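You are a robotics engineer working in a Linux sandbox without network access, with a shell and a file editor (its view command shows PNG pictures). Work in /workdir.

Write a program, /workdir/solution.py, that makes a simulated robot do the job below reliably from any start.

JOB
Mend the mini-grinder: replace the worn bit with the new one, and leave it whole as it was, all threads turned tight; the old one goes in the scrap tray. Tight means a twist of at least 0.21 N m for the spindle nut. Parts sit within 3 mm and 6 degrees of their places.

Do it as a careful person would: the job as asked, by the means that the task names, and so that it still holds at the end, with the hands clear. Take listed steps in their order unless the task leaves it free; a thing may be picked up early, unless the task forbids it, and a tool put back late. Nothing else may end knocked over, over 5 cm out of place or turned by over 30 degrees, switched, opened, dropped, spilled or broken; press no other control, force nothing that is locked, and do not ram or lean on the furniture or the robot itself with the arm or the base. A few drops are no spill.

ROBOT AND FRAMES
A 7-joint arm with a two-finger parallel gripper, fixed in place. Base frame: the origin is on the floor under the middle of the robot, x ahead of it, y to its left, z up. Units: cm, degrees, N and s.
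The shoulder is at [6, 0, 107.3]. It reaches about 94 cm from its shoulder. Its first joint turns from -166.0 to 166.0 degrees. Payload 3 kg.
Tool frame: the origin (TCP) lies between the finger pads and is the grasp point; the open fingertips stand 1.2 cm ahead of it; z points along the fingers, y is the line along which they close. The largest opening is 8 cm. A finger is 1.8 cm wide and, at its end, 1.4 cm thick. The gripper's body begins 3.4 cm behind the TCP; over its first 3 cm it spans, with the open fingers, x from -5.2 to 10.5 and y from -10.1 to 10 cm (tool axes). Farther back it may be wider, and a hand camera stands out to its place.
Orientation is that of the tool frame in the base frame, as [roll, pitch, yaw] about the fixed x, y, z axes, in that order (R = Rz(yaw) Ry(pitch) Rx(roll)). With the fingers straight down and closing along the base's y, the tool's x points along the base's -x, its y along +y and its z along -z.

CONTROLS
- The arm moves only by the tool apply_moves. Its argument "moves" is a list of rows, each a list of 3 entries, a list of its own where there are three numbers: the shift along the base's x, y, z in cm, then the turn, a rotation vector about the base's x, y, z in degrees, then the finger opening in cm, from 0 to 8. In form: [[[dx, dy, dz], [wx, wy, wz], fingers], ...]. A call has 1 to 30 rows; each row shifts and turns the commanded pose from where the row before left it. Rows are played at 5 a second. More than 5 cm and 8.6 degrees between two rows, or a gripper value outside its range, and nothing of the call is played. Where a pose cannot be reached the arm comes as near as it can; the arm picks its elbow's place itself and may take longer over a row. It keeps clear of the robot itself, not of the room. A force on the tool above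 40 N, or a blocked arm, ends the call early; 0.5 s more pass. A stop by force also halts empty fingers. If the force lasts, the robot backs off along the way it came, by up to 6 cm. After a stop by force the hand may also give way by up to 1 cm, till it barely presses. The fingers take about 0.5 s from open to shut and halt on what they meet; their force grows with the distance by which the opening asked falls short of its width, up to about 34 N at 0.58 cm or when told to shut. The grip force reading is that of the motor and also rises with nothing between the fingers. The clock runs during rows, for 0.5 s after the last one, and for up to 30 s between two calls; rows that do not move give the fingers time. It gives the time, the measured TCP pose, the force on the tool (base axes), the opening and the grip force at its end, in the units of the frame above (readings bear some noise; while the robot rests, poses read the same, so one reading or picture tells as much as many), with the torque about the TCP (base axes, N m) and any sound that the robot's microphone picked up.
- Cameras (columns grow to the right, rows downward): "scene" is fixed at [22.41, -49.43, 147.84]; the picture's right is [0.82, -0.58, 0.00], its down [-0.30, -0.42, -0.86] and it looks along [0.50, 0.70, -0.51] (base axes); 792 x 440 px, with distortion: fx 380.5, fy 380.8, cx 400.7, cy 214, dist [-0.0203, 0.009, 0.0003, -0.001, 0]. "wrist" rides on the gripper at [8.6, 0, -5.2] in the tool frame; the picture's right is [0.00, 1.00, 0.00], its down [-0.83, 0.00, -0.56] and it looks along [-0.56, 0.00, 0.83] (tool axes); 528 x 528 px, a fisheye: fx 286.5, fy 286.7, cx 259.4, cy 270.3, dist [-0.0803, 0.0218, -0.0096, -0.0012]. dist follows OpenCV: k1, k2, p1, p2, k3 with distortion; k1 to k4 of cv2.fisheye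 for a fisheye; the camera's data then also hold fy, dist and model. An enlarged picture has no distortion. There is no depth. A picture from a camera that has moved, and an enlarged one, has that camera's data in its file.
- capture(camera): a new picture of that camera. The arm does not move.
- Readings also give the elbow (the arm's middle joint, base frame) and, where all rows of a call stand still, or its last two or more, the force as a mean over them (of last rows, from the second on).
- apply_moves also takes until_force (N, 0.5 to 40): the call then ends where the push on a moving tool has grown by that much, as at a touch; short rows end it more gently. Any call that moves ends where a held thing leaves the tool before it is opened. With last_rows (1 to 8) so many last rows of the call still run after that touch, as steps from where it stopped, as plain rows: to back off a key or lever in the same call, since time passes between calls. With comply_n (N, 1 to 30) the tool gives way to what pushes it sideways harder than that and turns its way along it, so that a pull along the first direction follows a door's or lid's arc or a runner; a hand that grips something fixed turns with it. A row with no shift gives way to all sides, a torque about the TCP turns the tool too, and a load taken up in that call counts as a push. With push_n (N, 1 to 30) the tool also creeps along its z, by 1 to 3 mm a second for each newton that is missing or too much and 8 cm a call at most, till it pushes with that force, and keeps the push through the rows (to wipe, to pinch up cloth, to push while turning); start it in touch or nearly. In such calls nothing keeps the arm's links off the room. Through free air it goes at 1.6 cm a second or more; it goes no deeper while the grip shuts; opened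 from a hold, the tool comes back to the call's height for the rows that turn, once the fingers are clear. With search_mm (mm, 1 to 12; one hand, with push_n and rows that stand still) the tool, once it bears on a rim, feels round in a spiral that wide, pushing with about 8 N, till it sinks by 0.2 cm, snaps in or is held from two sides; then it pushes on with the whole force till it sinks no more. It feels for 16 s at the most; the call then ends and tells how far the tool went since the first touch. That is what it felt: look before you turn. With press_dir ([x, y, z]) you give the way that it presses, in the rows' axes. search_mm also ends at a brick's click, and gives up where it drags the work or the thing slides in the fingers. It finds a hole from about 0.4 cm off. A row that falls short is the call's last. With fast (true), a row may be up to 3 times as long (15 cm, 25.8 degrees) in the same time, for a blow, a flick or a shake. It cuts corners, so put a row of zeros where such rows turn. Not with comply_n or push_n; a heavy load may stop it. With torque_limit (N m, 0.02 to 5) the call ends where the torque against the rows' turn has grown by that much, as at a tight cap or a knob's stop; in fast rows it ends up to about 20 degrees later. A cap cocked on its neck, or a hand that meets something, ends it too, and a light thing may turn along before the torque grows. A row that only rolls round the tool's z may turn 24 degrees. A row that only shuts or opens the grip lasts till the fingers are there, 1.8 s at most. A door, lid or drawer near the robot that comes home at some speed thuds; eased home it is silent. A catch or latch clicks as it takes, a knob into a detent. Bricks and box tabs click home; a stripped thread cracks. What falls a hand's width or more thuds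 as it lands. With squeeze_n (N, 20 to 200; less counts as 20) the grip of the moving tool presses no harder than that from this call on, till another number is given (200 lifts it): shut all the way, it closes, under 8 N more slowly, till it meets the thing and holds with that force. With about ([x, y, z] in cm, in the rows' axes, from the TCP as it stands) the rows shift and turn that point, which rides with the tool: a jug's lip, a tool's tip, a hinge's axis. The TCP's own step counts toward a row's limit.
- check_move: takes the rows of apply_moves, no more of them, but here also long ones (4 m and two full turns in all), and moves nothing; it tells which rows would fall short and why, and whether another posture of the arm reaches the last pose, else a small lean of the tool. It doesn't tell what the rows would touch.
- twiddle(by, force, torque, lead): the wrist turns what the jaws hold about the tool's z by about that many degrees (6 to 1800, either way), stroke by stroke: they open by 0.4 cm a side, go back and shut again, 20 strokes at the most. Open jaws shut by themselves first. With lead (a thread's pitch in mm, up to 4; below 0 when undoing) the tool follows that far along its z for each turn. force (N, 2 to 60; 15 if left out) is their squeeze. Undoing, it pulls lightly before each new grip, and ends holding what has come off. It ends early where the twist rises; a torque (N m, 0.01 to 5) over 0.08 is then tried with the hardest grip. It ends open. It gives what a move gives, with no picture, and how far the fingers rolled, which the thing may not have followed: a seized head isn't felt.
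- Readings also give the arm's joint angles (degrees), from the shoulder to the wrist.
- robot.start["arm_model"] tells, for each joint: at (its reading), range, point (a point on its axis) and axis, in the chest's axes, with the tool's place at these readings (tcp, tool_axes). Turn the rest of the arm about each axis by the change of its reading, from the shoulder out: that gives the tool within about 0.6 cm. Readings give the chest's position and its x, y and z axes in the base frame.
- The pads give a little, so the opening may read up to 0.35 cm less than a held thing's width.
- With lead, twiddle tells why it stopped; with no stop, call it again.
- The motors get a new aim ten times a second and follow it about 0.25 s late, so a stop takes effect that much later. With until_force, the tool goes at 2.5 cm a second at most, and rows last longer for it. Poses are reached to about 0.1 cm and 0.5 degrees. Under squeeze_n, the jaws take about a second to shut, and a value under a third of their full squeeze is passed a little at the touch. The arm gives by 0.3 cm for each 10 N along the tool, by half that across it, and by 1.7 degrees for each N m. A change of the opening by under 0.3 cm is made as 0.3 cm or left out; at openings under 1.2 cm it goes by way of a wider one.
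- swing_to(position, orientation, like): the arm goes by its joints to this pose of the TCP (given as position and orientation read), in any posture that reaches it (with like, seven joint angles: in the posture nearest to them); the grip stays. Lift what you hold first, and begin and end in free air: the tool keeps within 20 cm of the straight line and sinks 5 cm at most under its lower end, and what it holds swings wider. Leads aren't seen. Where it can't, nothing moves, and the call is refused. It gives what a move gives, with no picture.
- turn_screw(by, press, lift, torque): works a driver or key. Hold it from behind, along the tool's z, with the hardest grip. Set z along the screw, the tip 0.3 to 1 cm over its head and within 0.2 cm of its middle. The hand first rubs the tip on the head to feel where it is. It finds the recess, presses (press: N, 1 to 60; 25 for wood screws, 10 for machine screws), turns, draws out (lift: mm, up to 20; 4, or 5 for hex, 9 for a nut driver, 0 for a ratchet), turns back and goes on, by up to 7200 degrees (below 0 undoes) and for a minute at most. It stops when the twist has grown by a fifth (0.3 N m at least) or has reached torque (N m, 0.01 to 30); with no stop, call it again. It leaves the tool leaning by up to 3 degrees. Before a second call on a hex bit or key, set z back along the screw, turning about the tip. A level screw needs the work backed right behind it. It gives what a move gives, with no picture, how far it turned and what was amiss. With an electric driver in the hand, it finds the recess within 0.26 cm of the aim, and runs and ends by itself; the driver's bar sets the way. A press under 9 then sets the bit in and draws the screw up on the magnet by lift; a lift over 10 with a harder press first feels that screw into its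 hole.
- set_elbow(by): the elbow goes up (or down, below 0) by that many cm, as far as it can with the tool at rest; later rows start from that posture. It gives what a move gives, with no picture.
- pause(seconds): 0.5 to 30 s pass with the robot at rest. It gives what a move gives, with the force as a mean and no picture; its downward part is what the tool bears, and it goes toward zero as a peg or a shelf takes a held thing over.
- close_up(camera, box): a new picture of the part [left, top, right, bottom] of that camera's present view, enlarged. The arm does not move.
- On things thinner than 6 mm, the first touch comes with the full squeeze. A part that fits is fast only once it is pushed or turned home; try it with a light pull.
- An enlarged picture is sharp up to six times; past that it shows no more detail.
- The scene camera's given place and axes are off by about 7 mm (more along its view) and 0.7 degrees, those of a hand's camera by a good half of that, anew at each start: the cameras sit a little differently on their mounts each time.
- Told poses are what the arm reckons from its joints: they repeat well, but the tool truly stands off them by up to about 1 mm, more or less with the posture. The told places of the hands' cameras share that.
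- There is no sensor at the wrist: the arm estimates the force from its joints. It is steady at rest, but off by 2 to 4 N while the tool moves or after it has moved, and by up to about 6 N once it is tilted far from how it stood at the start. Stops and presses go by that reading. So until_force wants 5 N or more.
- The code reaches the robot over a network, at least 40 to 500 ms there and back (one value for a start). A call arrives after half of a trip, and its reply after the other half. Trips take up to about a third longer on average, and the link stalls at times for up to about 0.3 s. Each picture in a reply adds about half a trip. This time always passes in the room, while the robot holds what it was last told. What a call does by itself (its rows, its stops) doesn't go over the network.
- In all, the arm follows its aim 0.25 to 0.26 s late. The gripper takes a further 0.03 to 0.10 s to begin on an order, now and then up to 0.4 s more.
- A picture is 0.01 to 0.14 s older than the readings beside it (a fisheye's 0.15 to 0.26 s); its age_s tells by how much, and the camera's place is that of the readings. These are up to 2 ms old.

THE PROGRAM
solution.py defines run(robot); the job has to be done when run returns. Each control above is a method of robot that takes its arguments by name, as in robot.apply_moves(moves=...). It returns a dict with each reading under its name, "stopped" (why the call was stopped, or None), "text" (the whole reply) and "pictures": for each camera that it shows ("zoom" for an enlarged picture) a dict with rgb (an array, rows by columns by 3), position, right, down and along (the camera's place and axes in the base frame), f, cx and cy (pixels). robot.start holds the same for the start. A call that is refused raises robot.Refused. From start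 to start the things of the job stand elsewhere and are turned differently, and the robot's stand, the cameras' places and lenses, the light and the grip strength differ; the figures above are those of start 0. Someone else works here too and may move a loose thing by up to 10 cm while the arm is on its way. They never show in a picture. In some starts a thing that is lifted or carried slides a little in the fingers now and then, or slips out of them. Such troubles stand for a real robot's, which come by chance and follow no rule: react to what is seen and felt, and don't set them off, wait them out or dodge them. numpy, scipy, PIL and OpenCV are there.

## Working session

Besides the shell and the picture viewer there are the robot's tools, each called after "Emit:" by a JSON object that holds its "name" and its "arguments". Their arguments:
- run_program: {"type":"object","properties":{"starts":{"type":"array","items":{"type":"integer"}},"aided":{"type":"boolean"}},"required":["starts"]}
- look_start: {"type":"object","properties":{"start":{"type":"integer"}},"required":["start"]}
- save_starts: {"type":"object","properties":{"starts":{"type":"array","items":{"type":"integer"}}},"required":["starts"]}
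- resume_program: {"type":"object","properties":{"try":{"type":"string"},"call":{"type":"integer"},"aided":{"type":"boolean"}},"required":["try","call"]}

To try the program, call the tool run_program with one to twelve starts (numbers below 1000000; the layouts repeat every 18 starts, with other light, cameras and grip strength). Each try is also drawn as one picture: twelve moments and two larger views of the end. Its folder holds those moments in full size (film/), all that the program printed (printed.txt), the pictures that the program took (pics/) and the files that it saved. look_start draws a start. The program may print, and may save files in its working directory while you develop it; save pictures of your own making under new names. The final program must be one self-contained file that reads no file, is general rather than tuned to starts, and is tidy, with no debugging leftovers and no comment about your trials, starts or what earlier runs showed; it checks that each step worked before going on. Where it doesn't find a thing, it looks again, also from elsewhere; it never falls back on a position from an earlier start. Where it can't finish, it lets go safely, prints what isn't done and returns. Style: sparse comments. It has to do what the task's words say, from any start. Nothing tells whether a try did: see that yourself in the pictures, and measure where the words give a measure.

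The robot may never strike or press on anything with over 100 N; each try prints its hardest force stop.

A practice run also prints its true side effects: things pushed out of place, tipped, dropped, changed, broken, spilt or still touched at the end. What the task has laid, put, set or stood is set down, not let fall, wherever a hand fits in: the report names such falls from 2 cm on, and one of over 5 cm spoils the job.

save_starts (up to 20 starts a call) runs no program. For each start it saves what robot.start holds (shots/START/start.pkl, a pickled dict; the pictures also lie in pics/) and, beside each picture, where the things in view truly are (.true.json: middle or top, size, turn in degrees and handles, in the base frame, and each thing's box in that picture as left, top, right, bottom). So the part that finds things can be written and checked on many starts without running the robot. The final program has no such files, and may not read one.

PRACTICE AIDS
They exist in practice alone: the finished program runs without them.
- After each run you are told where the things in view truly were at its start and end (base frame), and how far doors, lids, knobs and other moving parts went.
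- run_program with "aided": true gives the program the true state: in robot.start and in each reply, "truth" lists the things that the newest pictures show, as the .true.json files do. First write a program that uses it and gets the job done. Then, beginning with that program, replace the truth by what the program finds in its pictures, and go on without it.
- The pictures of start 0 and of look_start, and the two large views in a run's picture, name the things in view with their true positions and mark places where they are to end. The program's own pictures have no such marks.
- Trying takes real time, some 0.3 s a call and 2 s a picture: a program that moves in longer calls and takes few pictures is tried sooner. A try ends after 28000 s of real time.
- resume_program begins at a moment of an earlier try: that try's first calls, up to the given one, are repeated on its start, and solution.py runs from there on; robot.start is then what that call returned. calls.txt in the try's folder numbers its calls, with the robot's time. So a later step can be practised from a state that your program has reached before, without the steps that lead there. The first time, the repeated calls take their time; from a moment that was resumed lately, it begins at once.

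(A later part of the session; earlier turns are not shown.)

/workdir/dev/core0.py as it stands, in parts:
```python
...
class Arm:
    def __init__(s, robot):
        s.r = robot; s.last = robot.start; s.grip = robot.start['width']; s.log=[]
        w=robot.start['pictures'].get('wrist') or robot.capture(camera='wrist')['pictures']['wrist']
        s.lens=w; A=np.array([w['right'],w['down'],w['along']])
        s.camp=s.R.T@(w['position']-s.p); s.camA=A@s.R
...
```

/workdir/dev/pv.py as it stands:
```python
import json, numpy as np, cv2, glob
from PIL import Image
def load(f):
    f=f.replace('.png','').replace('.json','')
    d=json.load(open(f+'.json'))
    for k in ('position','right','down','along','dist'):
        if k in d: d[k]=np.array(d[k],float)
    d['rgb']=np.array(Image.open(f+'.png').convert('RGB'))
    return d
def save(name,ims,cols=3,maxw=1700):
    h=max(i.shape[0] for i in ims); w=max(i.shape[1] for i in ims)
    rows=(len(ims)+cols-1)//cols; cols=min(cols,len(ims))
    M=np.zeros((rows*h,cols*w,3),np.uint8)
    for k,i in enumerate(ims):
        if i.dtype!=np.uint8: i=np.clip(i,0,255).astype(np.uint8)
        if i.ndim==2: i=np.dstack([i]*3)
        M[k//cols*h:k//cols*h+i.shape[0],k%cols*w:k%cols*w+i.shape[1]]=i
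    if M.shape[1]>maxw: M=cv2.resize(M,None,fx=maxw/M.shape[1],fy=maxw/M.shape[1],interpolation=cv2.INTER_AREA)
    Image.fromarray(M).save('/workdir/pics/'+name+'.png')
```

Emit:
{"name": "run_program", "arguments": {"starts": [18,19,20,21,22,23], "aided": true}}

```text
start 18: the program ran to its end; ended at 28 s after 22 calls; force stops 0; side effects: none; picture: runs/007_start18/film.png
truly, at the start (base frame, cm): mini-grinder middle [49.7, 46.2, 78.8], turned -66.0 degrees; new bit middle [66.5, 35.7, 74.2], turned 137.0 degrees; splash hood middle [52.6, 47.5, 83.9], turned -66.0 degrees; spindle nut middle [51.9, 47.1, 84.1], turned -66.0 degrees; worn bit middle [51.9, 47.1, 82.1], turned -66.0 degrees; mini scrap top [36.5, 64.6, 73.4], turned -57.0 degrees; scrap tray middle [36.5, 64.6, 74.4], turned -57.0 degrees
truly, at the end (base frame, cm): mini-grinder middle [49.7, 46.2, 78.8], turned -66.0 degrees; new bit middle [66.5, 35.7, 74.2], turned 137.0 degrees; splash hood middle [52.6, 47.5, 83.9], turned -66.0 degrees; worn bit middle [51.9, 47.1, 82.1], turned -66.0 degrees; mini scrap top [36.5, 64.6, 73.4], turned -57.0 degrees; spares board middle [65.0, 21.1, 74.0], turned -56.0 degrees; grinder leaflet middle [66.9, 69.4, 86.3], turned -33.0 degrees; scrap tray middle [36.5, 64.6, 74.4], turned -57.0 degrees

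start 19: the program ran to its end; ended at 31 s after 22 calls; force stops 0; side effects: none; picture: runs/007_start19/film.png
truly, at the start (base frame, cm): mini-grinder middle [44.2, 28.3, 78.8], turned -41.0 degrees; new bit middle [64.9, 20.4, 74.2], turned 173.0 degrees; splash hood middle [46.3, 30.7, 83.9], turned -41.0 degrees; mini scrap top [37.1, 47.7, 73.4], turned -37.0 degrees; scrap tray middle [37.1, 47.7, 74.4], turned -37.0 degrees
truly, at the end (base frame, cm): mini-grinder middle [44.2, 28.3, 78.8], turned -41.0 degrees; new bit middle [64.9, 20.4, 74.2], turned 173.0 degrees; splash hood middle [46.3, 30.7, 83.9], turned -41.0 degrees; mini scrap top [37.1, 47.7, 73.4], turned -37.0 degrees; spares board middle [70.5, 11.9, 74.0], turned -30.0 degrees; grinder leaflet middle [65.7, 48.2, 86.3], turned -44.0 degrees; scrap tray middle [37.1, 47.7, 74.4], turned -37.0 degrees

start 20: the program ran to its end; ended at 31 s after 22 calls; force stops 0; side effects: none; picture: runs/007_start20/film.png
truly, at the start (base frame, cm): mini-grinder middle [42.5, 34.6, 78.8], turned -52.0 degrees; new bit middle [54.9, 15.7, 74.2], turned 61.0 degrees; splash hood middle [45.0, 36.5, 83.9], turned -52.0 degrees; spindle nut middle [44.4, 36.1, 84.1], turned -52.0 degrees; worn bit middle [44.4, 36.1, 82.1], turned -52.0 degrees; mini scrap top [25.3, 46.8, 73.4], turned -63.0 degrees; scrap tray middle [25.3, 46.8, 74.4], turned -63.0 degrees
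truly, at the end (base frame, cm): mini-grinder middle [42.5, 34.6, 78.8], turned -52.0 degrees; new bit middle [54.9, 15.7, 74.2], turned 61.0 degrees; splash hood middle [45.0, 36.5, 83.9], turned -52.0 degrees; spindle nut middle [44.4, 36.1, 84.1], turned -52.0 degrees; worn bit middle [44.4, 36.1, 82.1], turned -52.0 degrees; mini scrap top [25.3, 46.8, 73.4], turned -63.0 degrees; spares board middle [69.9, 17.3, 74.0], turned -47.0 degrees; grinder leaflet middle [56.9, 55.6, 86.3], turned -55.0 degrees; scrap tray middle [25.3, 46.8, 74.4], turned -63.0 degrees

start 21: the program ran to its end; ended at 36 s after 22 calls; force stops 0; side effects: none; picture: runs/007_start21/film.png
truly, at the start (base frame, cm): mini-grinder middle [60.1, 40.8, 78.8], turned -48.0 degrees; new bit middle [67.5, 18.8, 75.2], turned 128.0 degrees; splash hood middle [62.4, 42.9, 83.9], turned -48.0 degrees; spindle nut middle [61.9, 42.4, 84.1], turned -48.0 degrees; worn bit middle [61.9, 42.4, 82.1], turned -48.0 degrees; mini scrap top [33.8, 55.1, 73.4], turned -11.0 degrees; spares board middle [70.7, 17.9, 74.0], turned -63.0 degrees
truly, at the end (base frame, cm): mini-grinder middle [60.1, 40.8, 78.8], turned -48.0 degrees; new bit middle [67.5, 18.8, 75.2], turned 128.0 degrees; splash hood middle [62.4, 42.9, 83.9], turned -48.0 degrees; spindle nut middle [61.9, 42.4, 84.1], turned -48.0 degrees; worn bit middle [61.9, 42.4, 82.1], turned -48.0 degrees; mini scrap top [33.8, 55.1, 73.4], turned -11.0 degrees; spares board middle [70.7, 17.9, 74.0], turned -63.0 degrees; grinder leaflet middle [73.0, 63.2, 86.3], turned -52.0 degrees; bulb holder middle [82.6, 29.6, 45.2], turned 135.0 degrees

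start 22: the program ran to its end; ended at 26 s after 22 calls; force stops 0; side effects: none; picture: runs/007_start22/film.png
truly, at the start (base frame, cm): mini-grinder middle [58.7, 45.6, 78.8], turned -82.0 degrees; new bit middle [68.7, 29.0, 74.2], turned 148.0 degrees; splash hood middle [61.8, 46.0, 83.9], turned -82.0 degrees; spindle nut middle [61.1, 45.9, 84.1], turned -82.0 degrees; worn bit middle [61.1, 45.9, 82.1], turned -82.0 degrees; mini scrap top [42.7, 60.5, 73.4], turned -71.0 degrees
truly, at the end (base frame, cm): mini-grinder middle [58.7, 45.6, 78.8], turned -82.0 degrees; new bit middle [68.7, 29.0, 74.2], turned 148.0 degrees; splash hood middle [61.8, 46.0, 83.9], turned -82.0 degrees; worn bit middle [61.1, 45.9, 82.1], turned -82.0 degrees; mini scrap top [42.7, 60.5, 73.4], turned -71.0 degrees; spares board middle [75.9, 33.9, 74.0], turned -36.0 degrees; grinder leaflet middle [77.0, 65.1, 86.3], turned -47.0 degrees; scrap tray middle [42.7, 60.5, 74.4], turned -71.0 degrees

start 23: the program ran to its end; ended at 27 s after 22 calls; force stops 0; side effects: none; picture: runs/007_start23/film.png
truly, at the start (base frame, cm): mini-grinder middle [66.9, 40.7, 78.8], turned -57.0 degrees; new bit middle [69.2, 22.3, 74.2], turned 74.0 degrees; splash hood middle [69.6, 42.4, 83.9], turned -57.0 degrees; spindle nut middle [68.9, 42.0, 84.1], turned -57.0 degrees; worn bit middle [68.9, 42.0, 82.1], turned -57.0 degrees; mini scrap top [45.9, 62.1, 73.4], turned -44.0 degrees
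truly, at the end (base frame, cm): mini-grinder middle [66.9, 40.7, 78.8], turned -57.0 degrees; new bit middle [69.2, 22.3, 74.2], turned 74.0 degrees; splash hood middle [69.6, 42.4, 83.9], turned -57.0 degrees; spindle nut middle [68.9, 42.0, 84.1], turned -57.0 degrees; worn bit middle [68.9, 42.0, 82.1], turned -57.0 degrees; mini scrap top [45.9, 62.1, 73.4], turned -44.0 degrees; spares board middle [83.2, 28.5, 74.0], turned -71.0 degrees; grinder leaflet middle [82.0, 61.4, 86.3], turned -40.0 degrees
stopped None far as the arm can: row 10 (row 10: the arm is stretched; short by 0.2 cm and 6.0 degrees)
joints allow a turn about the tool's z of: [130.0, -210.0]
chest position: [0.0, -0.01, 107.31]
chest axes: [[1.0, 0.0, 0.0], [0.0, 1.0, 0.0], [0.0, 0.0, 1.0]]
```

```bash
cd /workdir; ls runs runs/007*
```

```text
runs:
002_start0
003_start0
004_start0
005_start0
006_start0
007_start18
007_start19
007_start20
007_start21
007_start22
007_start23

runs/007_start18:
calls.txt
data.pkl
film
film.png
pics
printed.txt
solution.py

runs/007_start19:
calls.txt
data.pkl
film
film.png
pics
printed.txt
solution.py

runs/007_start20:
calls.txt
data.pkl
film
film.png
pics
printed.txt
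solution.py

runs/007_start21:
calls.txt
data.pkl
film
film.png
pics
printed.txt
solution.py

runs/007_start22:
calls.txt
data.pkl
film
film.png
pics
printed.txt
solution.py

runs/007_start23:
calls.txt
data.pkl
film
film.png
pics
printed.txt
solution.py
```

Emit:
{"name": "run_program", "arguments": {"starts": [24,25,26,27,28,29,30,31,32,33,34,35], "aided": true}}

```text
start 24: the program ran to its end; ended at 30 s after 22 calls; force stops 0; side effects: none; picture: runs/008_start24/film.png
truly, at the start (base frame, cm): mini-grinder middle [52.4, 23.5, 78.8], turned -19.0 degrees; new bit middle [62.6, 11.1, 74.2], turned 96.0 degrees; splash hood middle [53.4, 26.5, 83.9], turned -19.0 degrees; spindle nut middle [53.1, 25.8, 84.1], turned -19.0 degrees; worn bit middle [53.1, 25.8, 82.1], turned -19.0 degrees; mini scrap top [33.5, 41.5, 73.4], turned -47.0 degrees; scrap tray middle [33.5, 41.5, 74.4], turned -47.0 degrees
truly, at the end (base frame, cm): mini-grinder middle [52.4, 23.5, 78.8], turned -19.0 degrees; new bit middle [62.6, 11.1, 74.2], turned 96.0 degrees; splash hood middle [53.4, 26.5, 83.9], turned -19.0 degrees; spindle nut middle [53.1, 25.8, 84.1], turned -19.0 degrees; worn bit middle [53.1, 25.8, 82.1], turned -19.0 degrees; mini scrap top [33.5, 41.5, 73.4], turned -47.0 degrees; spares board middle [71.3, 11.6, 74.0], turned -74.0 degrees; grinder leaflet middle [78.1, 43.6, 86.3], turned -44.0 degrees; scrap tray middle [33.5, 41.5, 74.4], turned -47.0 degrees

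start 25: the program crashed; ended at 0 s after 1 calls; force stops 0; side effects: none; picture: runs/008_start25/film.png
truly, at the start (base frame, cm): mini-grinder middle [50.4, 47.0, 78.8], turned -54.0 degrees; new bit middle [67.5, 37.7, 75.2], turned 62.0 degrees; splash hood middle [52.9, 48.9, 83.9], turned -54.0 degrees; spindle nut middle [52.3, 48.4, 84.1], turned -54.0 degrees; worn bit middle [52.3, 48.4, 82.1], turned -54.0 degrees; mini scrap top [32.6, 66.8, 73.4], turned -51.0 degrees
truly, at the end (base frame, cm): mini-grinder middle [50.4, 47.0, 78.8], turned -54.0 degrees; new bit middle [67.5, 37.7, 75.2], turned 62.0 degrees; splash hood middle [52.9, 48.9, 83.9], turned -54.0 degrees; spindle nut middle [52.3, 48.4, 84.1], turned -54.0 degrees; worn bit middle [52.3, 48.4, 82.1], turned -54.0 degrees; mini scrap top [32.6, 66.8, 73.4], turned -51.0 degrees
Traceback (most recent call last):
  File "solution.py", line 75, in run
    a.go(S-rad*7+[0,0,105],az+180); o=a.shot('over')
    ~~~~^^^^^^^^^^^^^^^^^^^^^^^^^^
  File "solution.py", line 41, in go
    o = s.do('apply_moves', moves=rows[:30], **k); rows = rows[30:]
  File "solution.py", line 26, in do
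    o = getattr(s.r, name)(**k)
Refused: 8.01 is not a number from 0 to 8

start 26: the program ran to its end; ended at 31 s after 22 calls; force stops 0; side effects: none; picture: runs/008_start26/film.png
truly, at the start (base frame, cm): mini-grinder middle [42.6, 38.2, 78.8], turned -27.0 degrees; new bit middle [63.6, 36.6, 74.2], turned 46.0 degrees; splash hood middle [44.0, 41.0, 83.9], turned -27.0 degrees; mini scrap top [33.0, 61.9, 73.4], turned -45.0 degrees; scrap tray middle [33.0, 61.9, 74.4], turned -45.0 degrees; grinder leaflet middle [69.1, 51.7, 86.3], turned -46.0 degrees
truly, at the end (base frame, cm): mini-grinder middle [42.6, 38.2, 78.8], turned -27.0 degrees; new bit middle [63.6, 36.6, 74.2], turned 46.0 degrees; splash hood middle [44.0, 41.0, 83.9], turned -27.0 degrees; mini scrap top [33.0, 61.9, 73.4], turned -45.0 degrees; grinder leaflet middle [69.1, 51.7, 86.3], turned -46.0 degrees; spares board middle [56.3, 20.1, 74.0], turned -26.0 degrees; scrap tray middle [33.0, 61.9, 74.4], turned -45.0 degrees

start 27: the program ran to its end; ended at 34 s after 22 calls; force stops 0; side effects: none; picture: runs/008_start27/film.png
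truly, at the start (base frame, cm): mini-grinder middle [59.1, 46.1, 78.8], turned -39.0 degrees; new bit middle [75.4, 29.8, 75.2], turned 31.0 degrees; splash hood middle [61.1, 48.5, 83.9], turned -39.0 degrees; spindle nut middle [60.6, 48.0, 84.1], turned -39.0 degrees; worn bit middle [60.6, 48.0, 82.1], turned -39.0 degrees; mini scrap top [43.9, 61.9, 73.4], turned -36.0 degrees; scrap tray middle [43.9, 61.9, 74.4], turned -36.0 degrees
truly, at the end (base frame, cm): mini-grinder middle [59.1, 46.1, 78.8], turned -39.0 degrees; new bit middle [75.4, 29.8, 75.2], turned 31.0 degrees; splash hood middle [61.1, 48.5, 83.9], turned -39.0 degrees; spindle nut middle [60.6, 48.0, 84.1], turned -39.0 degrees; worn bit middle [60.6, 48.0, 82.1], turned -39.0 degrees; mini scrap top [43.9, 61.9, 73.4], turned -36.0 degrees; spares board middle [72.7, 25.0, 74.0], turned -11.0 degrees; grinder leaflet middle [72.8, 68.4, 86.3], turned -45.0 degrees

start 28: the program ran to its end; ended at 26 s after 22 calls; force stops 0; side effects: none; picture: runs/008_start28/film.png
truly, at the start (base frame, cm): mini-grinder middle [51.8, 52.1, 78.8], turned -12.0 degrees; new bit middle [69.4, 45.6, 74.2], turned 46.0 degrees; splash hood middle [52.4, 55.2, 83.9], turned -12.0 degrees; worn bit middle [52.3, 54.5, 82.1], turned -12.0 degrees; mini scrap top [43.0, 76.9, 73.4], turned -50.0 degrees
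truly, at the end (base frame, cm): mini-grinder middle [51.8, 52.1, 78.8], turned -12.0 degrees; new bit middle [69.4, 45.6, 74.2], turned 46.0 degrees; splash hood middle [52.4, 55.2, 83.9], turned -12.0 degrees; spindle nut middle [52.3, 54.5, 84.1], turned -12.0 degrees; worn bit middle [52.3, 54.5, 82.1], turned -12.0 degrees; mini scrap top [43.0, 76.9, 73.4], turned -50.0 degrees; spares board middle [64.0, 30.7, 74.0], turned -62.0 degrees; grinder leaflet middle [80.6, 66.4, 86.3], turned -30.0 degrees; scrap tray middle [43.0, 76.9, 74.4], turned -50.0 degrees

start 29: the program ran to its end; ended at 33 s after 22 calls; force stops 0; side effects: none; picture: runs/008_start29/film.png
truly, at the start (base frame, cm): mini-grinder middle [66.5, 45.7, 78.8], turned -58.0 degrees; new bit middle [70.8, 20.4, 74.2], turned -55.0 degrees; splash hood middle [69.2, 47.4, 83.9], turned -58.0 degrees; spindle nut middle [68.6, 47.0, 84.1], turned -58.0 degrees; worn bit middle [68.6, 47.0, 82.1], turned -58.0 degrees; mini scrap top [48.6, 62.1, 73.4], turned -62.0 degrees
truly, at the end (base frame, cm): mini-grinder middle [66.5, 45.7, 78.8], turned -58.0 degrees; new bit middle [70.8, 20.4, 74.2], turned -55.0 degrees; splash hood middle [69.2, 47.4, 83.9], turned -58.0 degrees; spindle nut middle [68.6, 47.0, 84.1], turned -58.0 degrees; worn bit middle [68.6, 47.0, 82.1], turned -58.0 degrees; mini scrap top [48.6, 62.1, 73.4], turned -62.0 degrees; spares board middle [77.8, 25.6, 74.0], turned -55.0 degrees; grinder leaflet middle [84.0, 63.6, 86.3], turned -46.0 degrees
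stopped None as far as the arm can: row 7 (row 7: the arm is stretched; short by 0.2 cm and 6.0 degrees)
joints allow a turn about the tool's z of: [140.0, -190.0]
chest position: [-0.01, 0.0, 107.3]
chest axes: [[1.0, 0.0, 0.0], [0.0, 1.0, 0.0], [0.0, 0.0, 1.0]]

start 30: the program ran to its end; ended at 31 s after 22 calls; force stops 0; side effects: none; picture: runs/008_start30/film.png
truly, at the start (base frame, cm): mini-grinder middle [56.1, 45.1, 78.8], turned -51.0 degrees; new bit middle [69.6, 35.4, 74.2], turned 14.0 degrees; splash hood middle [58.5, 47.1, 83.9], turned -51.0 degrees; spindle nut middle [58.0, 46.6, 84.1], turned -51.0 degrees; worn bit middle [58.0, 46.6, 82.1], turned -51.0 degrees; mini scrap top [33.6, 53.0, 73.4], turned -5.0 degrees; scrap tray middle [33.6, 53.0, 74.4], turned -5.0 degrees
truly, at the end (base frame, cm): mini-grinder middle [56.1, 45.1, 78.8], turned -51.0 degrees; new bit middle [69.6, 35.4, 74.2], turned 14.0 degrees; splash hood middle [58.5, 47.1, 83.9], turned -51.0 degrees; spindle nut middle [58.0, 46.6, 84.1], turned -51.0 degrees; worn bit middle [58.0, 46.6, 82.1], turned -51.0 degrees; mini scrap top [33.6, 53.0, 73.4], turned -5.0 degrees; spares board middle [75.0, 24.0, 74.0], turned -54.0 degrees; grinder leaflet middle [71.2, 65.1, 86.3], turned -38.0 degrees; scrap tray middle [33.6, 53.0, 74.4], turned -5.0 degrees

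start 31: the program ran to its end; ended at 33 s after 22 calls; force stops 0; side effects: none; picture: runs/008_start31/film.png
truly, at the start (base frame, cm): mini-grinder middle [56.3, 53.8, 78.8], turned -8.0 degrees; new bit middle [67.7, 29.4, 74.2], turned -122.0 degrees; splash hood middle [56.8, 57.0, 83.9], turned -8.0 degrees; worn bit middle [56.7, 56.2, 82.1], turned -8.0 degrees; mini scrap top [41.2, 68.7, 73.4], turned -49.0 degrees
truly, at the end (base frame, cm): mini-grinder middle [56.3, 53.8, 78.8], turned -8.0 degrees; new bit middle [67.7, 29.4, 74.2], turned -122.0 degrees; splash hood middle [56.8, 57.0, 83.9], turned -8.0 degrees; spindle nut middle [56.7, 56.2, 84.1], turned -8.0 degrees; worn bit middle [56.7, 56.2, 82.1], turned -8.0 degrees; mini scrap top [41.2, 68.7, 73.4], turned -49.0 degrees; spares board middle [75.2, 41.8, 74.0], turned -38.0 degrees

start 32: the program crashed; ended at 0 s after 1 calls; force stops 0; side effects: none; picture: runs/008_start32/film.png
truly, at the start (base frame, cm): mini-grinder middle [62.5, 36.9, 78.8], turned -37.0 degrees; new bit middle [81.4, 37.5, 74.2], turned -98.0 degrees; splash hood middle [64.4, 39.5, 83.9], turned -37.0 degrees; spindle nut middle [64.0, 38.9, 84.1], turned -37.0 degrees; worn bit middle [64.0, 38.9, 82.1], turned -37.0 degrees; mini scrap top [42.9, 50.1, 73.4], turned -66.0 degrees; scrap tray middle [42.9, 50.1, 74.4], turned -66.0 degrees
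truly, at the end (base frame, cm): mini-grinder middle [62.5, 36.9, 78.8], turned -37.0 degrees; new bit middle [81.4, 37.5, 74.2], turned -98.0 degrees; splash hood middle [64.4, 39.5, 83.9], turned -37.0 degrees; spindle nut middle [64.0, 38.9, 84.1], turned -37.0 degrees; worn bit middle [64.0, 38.9, 82.1], turned -37.0 degrees; mini scrap top [42.9, 50.1, 73.4], turned -66.0 degrees; scrap tray middle [42.9, 50.1, 74.4], turned -66.0 degrees
Traceback (most recent call last):
  File "solution.py", line 75, in run
    a.go(S-rad*7+[0,0,105],az+180); o=a.shot('over')
    ~~~~^^^^^^^^^^^^^^^^^^^^^^^^^^
  File "solution.py", line 41, in go
    o = s.do('apply_moves', moves=rows[:30], **k); rows = rows[30:]
  File "solution.py", line 26, in do
    o = getattr(s.r, name)(**k)
Refused: 8.01 is not a number from 0 to 8

start 33: the program ran to its end; ended at 34 s after 22 calls; force stops 0; side effects: none; picture: runs/008_start33/film.png
truly, at the start (base frame, cm): mini-grinder middle [62.3, 36.9, 78.8], turned -61.0 degrees; new bit middle [78.1, 31.8, 74.2], turned 47.0 degrees; splash hood middle [65.0, 38.4, 83.9], turned -61.0 degrees; spindle nut middle [64.4, 38.1, 84.1], turned -61.0 degrees; worn bit middle [64.4, 38.1, 82.1], turned -61.0 degrees; mini scrap top [54.9, 57.3, 73.4], turned -11.0 degrees
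truly, at the end (base frame, cm): mini-grinder middle [62.3, 36.9, 78.8], turned -61.0 degrees; new bit middle [78.1, 31.8, 74.2], turned 47.0 degrees; splash hood middle [65.0, 38.4, 83.9], turned -61.0 degrees; spindle nut middle [64.4, 38.1, 84.1], turned -61.0 degrees; worn bit middle [64.4, 38.1, 82.1], turned -61.0 degrees; mini scrap top [54.9, 57.3, 73.4], turned -11.0 degrees; spares board middle [88.8, 30.4, 74.0], turned -40.0 degrees; scrap tray middle [54.9, 57.3, 74.4], turned -11.0 degrees; grinder leaflet middle [74.7, 69.7, 86.3], turned -52.0 degrees

start 34: the program ran to its end; ended at 32 s after 22 calls; force stops 0; side effects: none; picture: runs/008_start34/film.png
truly, at the start (base frame, cm): mini-grinder middle [57.8, 42.9, 78.8], turned -85.0 degrees; new bit middle [72.3, 29.3, 74.6], turned -66.0 degrees; splash hood middle [60.9, 43.2, 83.9], turned -85.0 degrees; spindle nut middle [60.2, 43.1, 84.1], turned -85.0 degrees; worn bit middle [60.2, 43.1, 82.1], turned -85.0 degrees; mini scrap top [36.3, 59.2, 73.4], turned -63.0 degrees
truly, at the end (base frame, cm): mini-grinder middle [57.8, 42.9, 78.8], turned -85.0 degrees; new bit middle [72.3, 29.3, 74.6], turned -66.0 degrees; splash hood middle [60.9, 43.2, 83.9], turned -85.0 degrees; worn bit middle [60.2, 43.1, 82.1], turned -85.0 degrees; mini scrap top [36.3, 59.2, 73.4], turned -63.0 degrees; spares board middle [80.1, 28.5, 74.0], turned -45.0 degrees; grinder leaflet middle [80.1, 57.4, 86.3], turned -51.0 degrees

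start 35: the program ran to its end; ended at 27 s after 22 calls; force stops 0; side effects: none; picture: runs/008_start35/film.png
truly, at the start (base frame, cm): mini-grinder middle [63.0, 32.2, 78.8], turned -9.0 degrees; new bit middle [75.7, 15.7, 74.2], turned 76.0 degrees; splash hood middle [63.5, 35.3, 83.9], turned -9.0 degrees; spindle nut middle [63.4, 34.6, 84.1], turned -9.0 degrees; worn bit middle [63.4, 34.6, 82.1], turned -9.0 degrees; mini scrap top [38.4, 44.1, 73.4], turned -56.0 degrees; scrap tray middle [38.4, 44.1, 74.4], turned -56.0 degrees
truly, at the end (base frame, cm): mini-grinder middle [63.0, 32.2, 78.8], turned -9.0 degrees; new bit middle [75.7, 15.7, 74.2], turned 76.0 degrees; splash hood middle [63.5, 35.3, 83.9], turned -9.0 degrees; spindle nut middle [63.4, 34.6, 84.1], turned -9.0 degrees; worn bit middle [63.4, 34.6, 82.1], turned -9.0 degrees; mini scrap top [38.4, 44.1, 73.4], turned -56.0 degrees; spares board middle [82.8, 20.2, 74.0], turned -31.0 degrees; grinder leaflet middle [87.4, 42.4, 86.3], turned -43.0 degrees; bulb holder middle [89.7, 22.5, 45.2], turned 135.0 degrees
```

```bash
cd /workdir/dev; cat >> pv.py <<'EOF'
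import pickle
def data(k):
    f=sorted(glob.glob(f'/workdir/runs/*_start{k}/data.pkl'))[0]
    return pickle.load(open(f,'rb'))
EOF
python3 -c "
from pv import *
D=[data(k) for k in range(18,36)]
save('m',[d['log'][0]['pic']['rgb'] for d in D],5,1900)
save('m2',[d['log'][j]['pic']['rgb'] for d in D for j in (9,10)],9,1900)
"
```

```text
Traceback (most recent call last):
  File "<string>", line 3, in <module>
    D=[data(k) for k in range(18,36)]
       ~~~~^^^
  File "/workdir/dev/pv.py", line 22, in data
    f=sorted(glob.glob(f'/workdir/runs/*_start{k}/data.pkl'))[0]
      ~~~~~~~~~~~~~~~~~~~~~~~~~~~~~~~~~~~~~~~~~~~~~~~~~~~~~~~^^^
IndexError: list index out of range
```

View /workdir/pics/m.png

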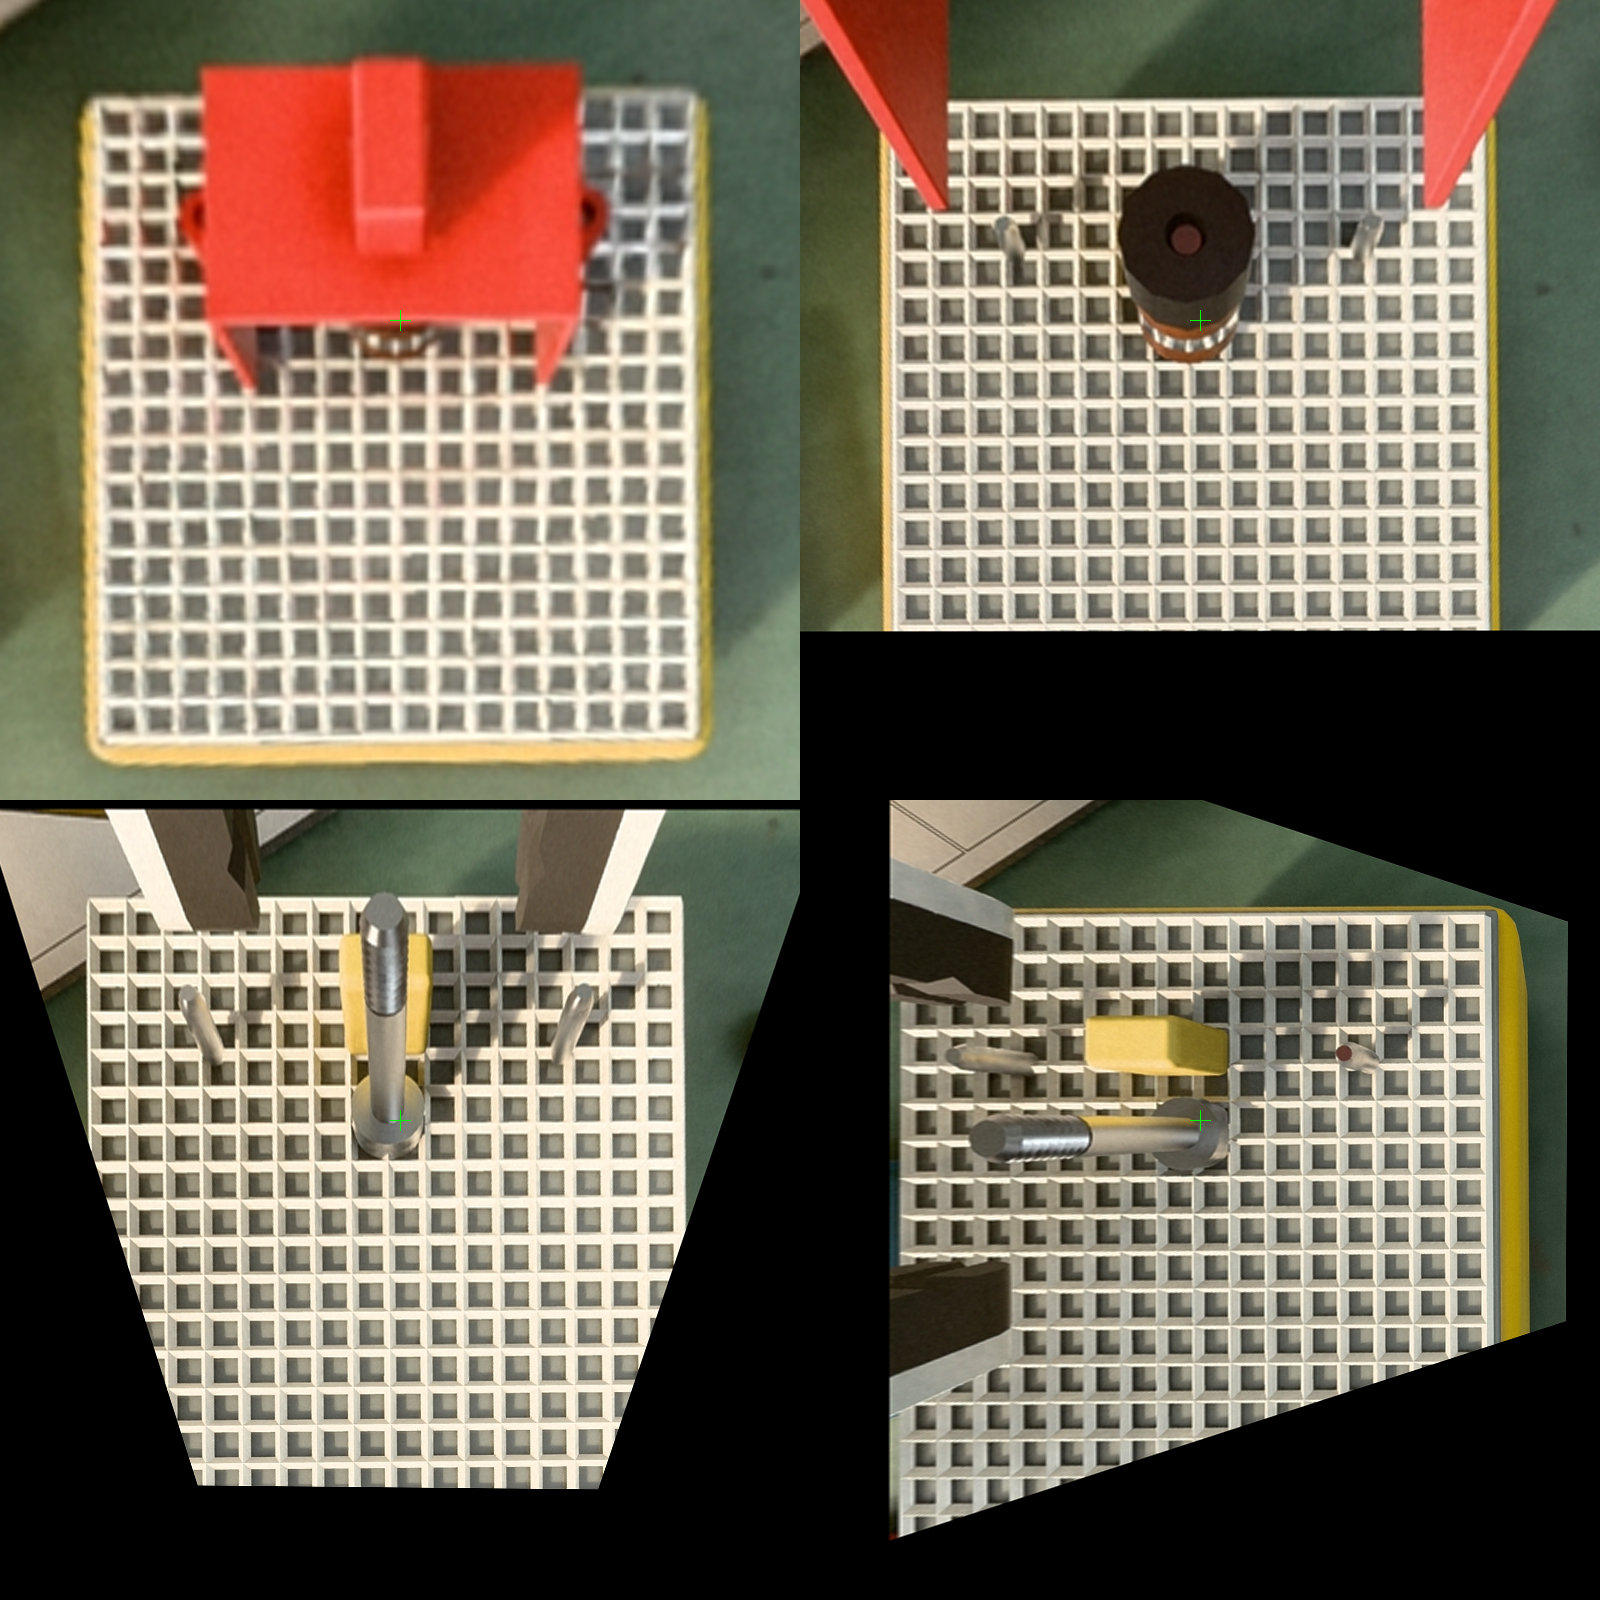

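View /workdir/pics/m2.png

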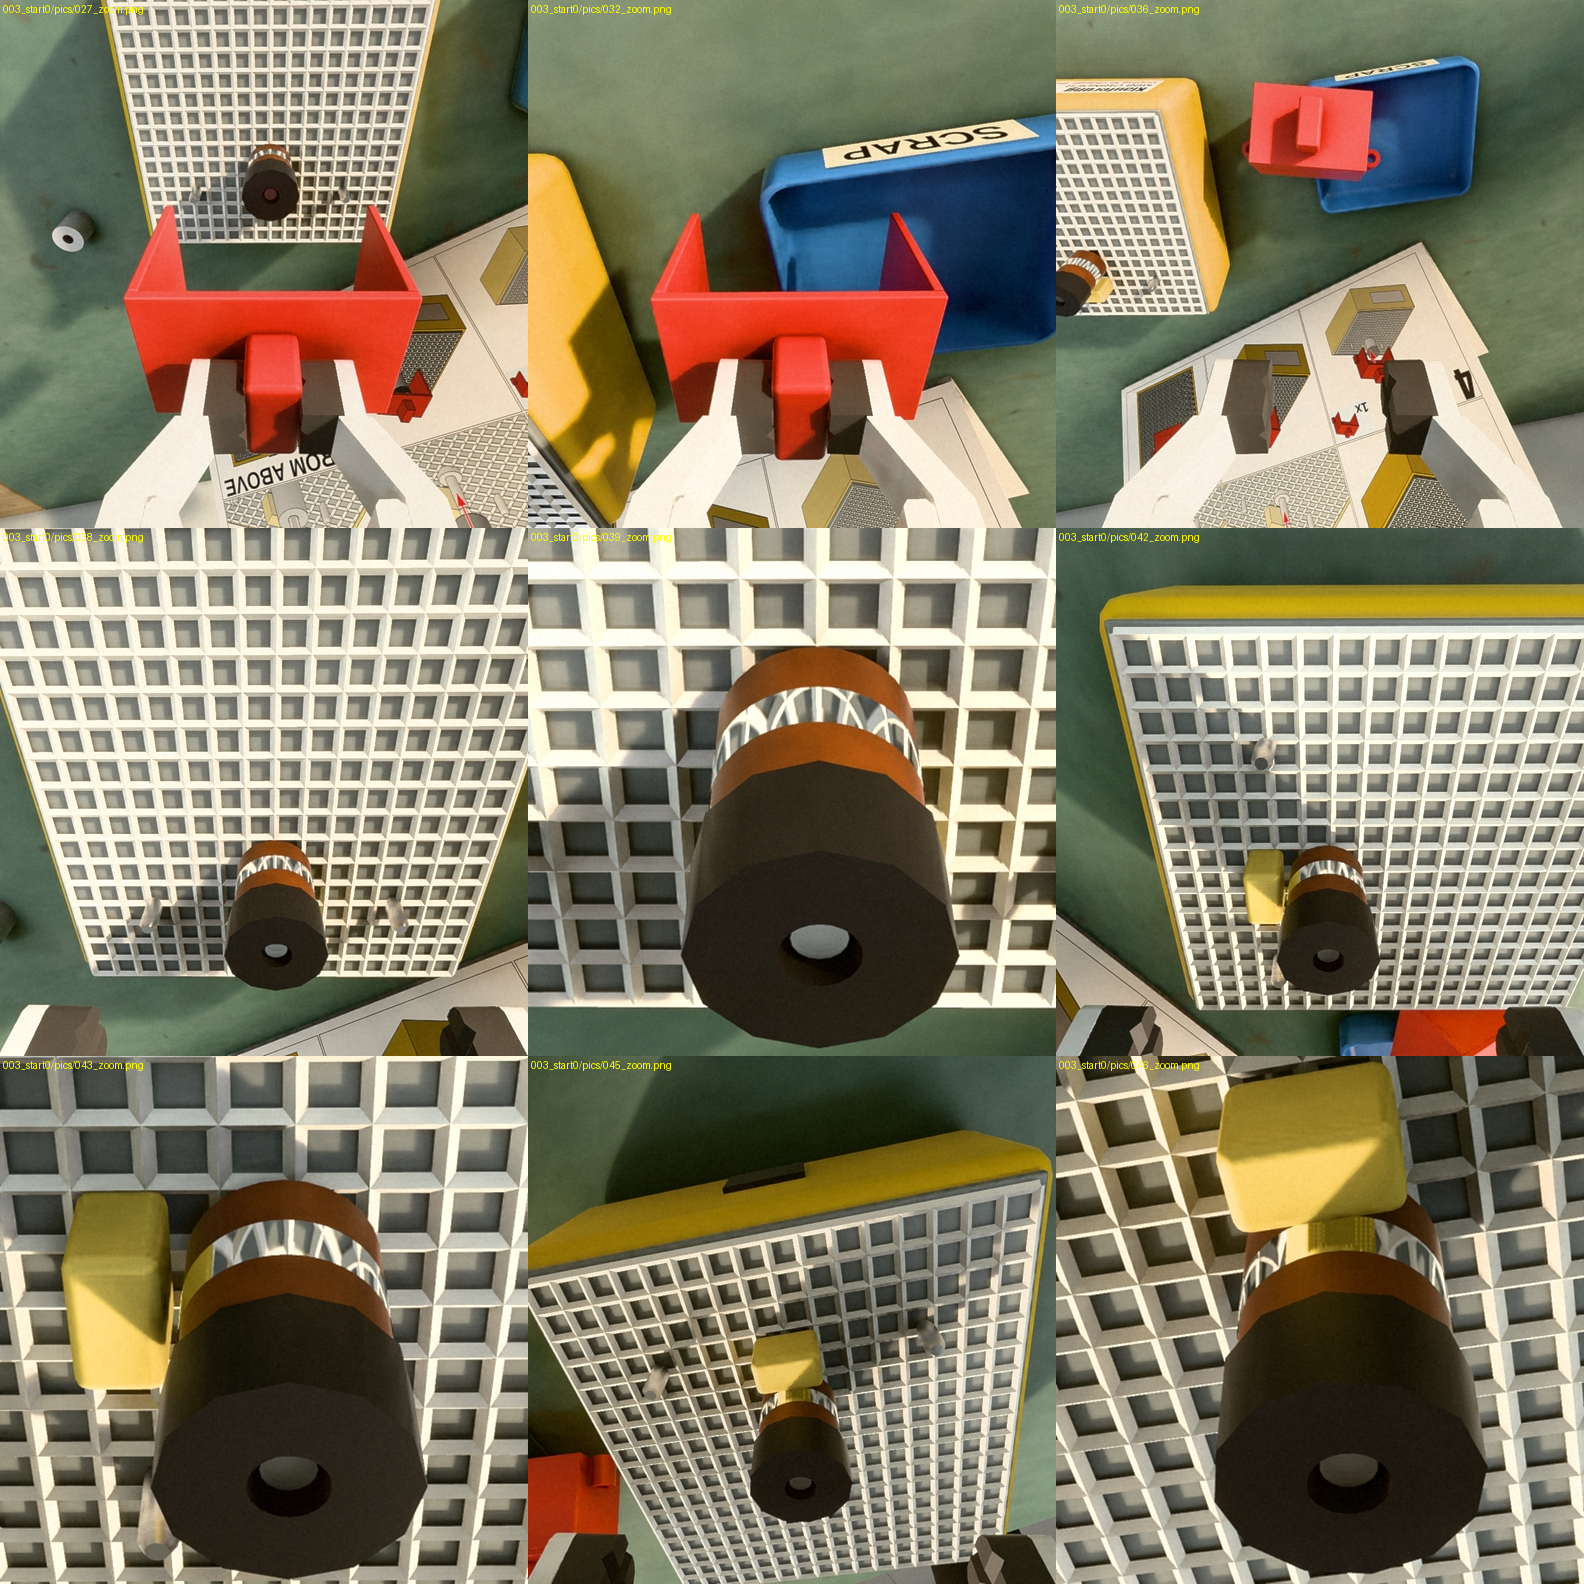

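```bash
cd /workdir/dev; sed -i "s/s.grip = robot.start\['width'\]; s.log/s.grip = 8.0; s.log/" core0.py; cat core0.py s1.py > ../solution.py; rm ../pics/m.png ../pics/m2.png
```

```text
(no output)
```

Emit:
{"name": "run_program", "arguments": {"starts": [25,32], "aided": true}}

```text
start 25: the program ran to its end; ended at 28 s after 22 calls; force stops 0; side effects: none; picture: runs/009_start25/film.png
truly, at the start (base frame, cm): mini-grinder middle [50.4, 47.0, 78.8], turned -54.0 degrees; new bit middle [67.5, 37.7, 75.2], turned 62.0 degrees; splash hood middle [52.9, 48.9, 83.9], turned -54.0 degrees; spindle nut middle [52.3, 48.4, 84.1], turned -54.0 degrees; worn bit middle [52.3, 48.4, 82.1], turned -54.0 degrees; mini scrap top [32.6, 66.8, 73.4], turned -51.0 degrees
truly, at the end (base frame, cm): mini-grinder middle [50.4, 47.0, 78.8], turned -54.0 degrees; new bit middle [67.5, 37.7, 75.2], turned 62.0 degrees; splash hood middle [52.9, 48.9, 83.9], turned -54.0 degrees; spindle nut middle [52.3, 48.4, 84.1], turned -54.0 degrees; worn bit middle [52.3, 48.4, 82.1], turned -54.0 degrees; mini scrap top [32.6, 66.8, 73.4], turned -51.0 degrees; spares board middle [64.7, 37.6, 74.0], turned -56.0 degrees; grinder leaflet middle [67.6, 76.8, 86.3], turned -45.0 degrees; bulb holder middle [79.1, 40.2, 45.2], turned 135.0 degrees

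start 32: the program ran to its end; ended at 28 s after 22 calls; force stops 0; side effects: none; picture: runs/009_start32/film.png
truly, at the start (base frame, cm): mini-grinder middle [62.5, 36.9, 78.8], turned -37.0 degrees; new bit middle [81.4, 37.5, 74.2], turned -98.0 degrees; splash hood middle [64.4, 39.5, 83.9], turned -37.0 degrees; spindle nut middle [64.0, 38.9, 84.1], turned -37.0 degrees; worn bit middle [64.0, 38.9, 82.1], turned -37.0 degrees; mini scrap top [42.9, 50.1, 73.4], turned -66.0 degrees; scrap tray middle [42.9, 50.1, 74.4], turned -66.0 degrees
truly, at the end (base frame, cm): mini-grinder middle [62.5, 36.9, 78.8], turned -37.0 degrees; new bit middle [81.4, 37.5, 74.2], turned -98.0 degrees; splash hood middle [64.4, 39.5, 83.9], turned -37.0 degrees; spindle nut middle [64.0, 38.9, 84.1], turned -37.0 degrees; worn bit middle [64.0, 38.9, 82.1], turned -37.0 degrees; mini scrap top [42.9, 50.1, 73.4], turned -66.0 degrees; spares board middle [75.6, 21.4, 74.0], turned -51.0 degrees; grinder leaflet middle [80.7, 62.5, 86.3], turned -50.0 degrees; scrap tray middle [42.9, 50.1, 74.4], turned -66.0 degrees; lamp base middle [78.0, 44.1, 47.3], turned -45.0 degrees; bulb holder middle [89.7, 29.6, 45.2], turned 135.0 degrees
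```

```bash
cd /workdir/dev; python3 -c "
from pv import *
D=[data(k) for k in range(18,36)]
save('m',[d['log'][0]['pic']['rgb'] for d in D],5,1700)
save('m2',[d['log'][j]['pic']['rgb'] for d in D for j in (9,10)],9,1700)
"
```

```text
(no output)
```

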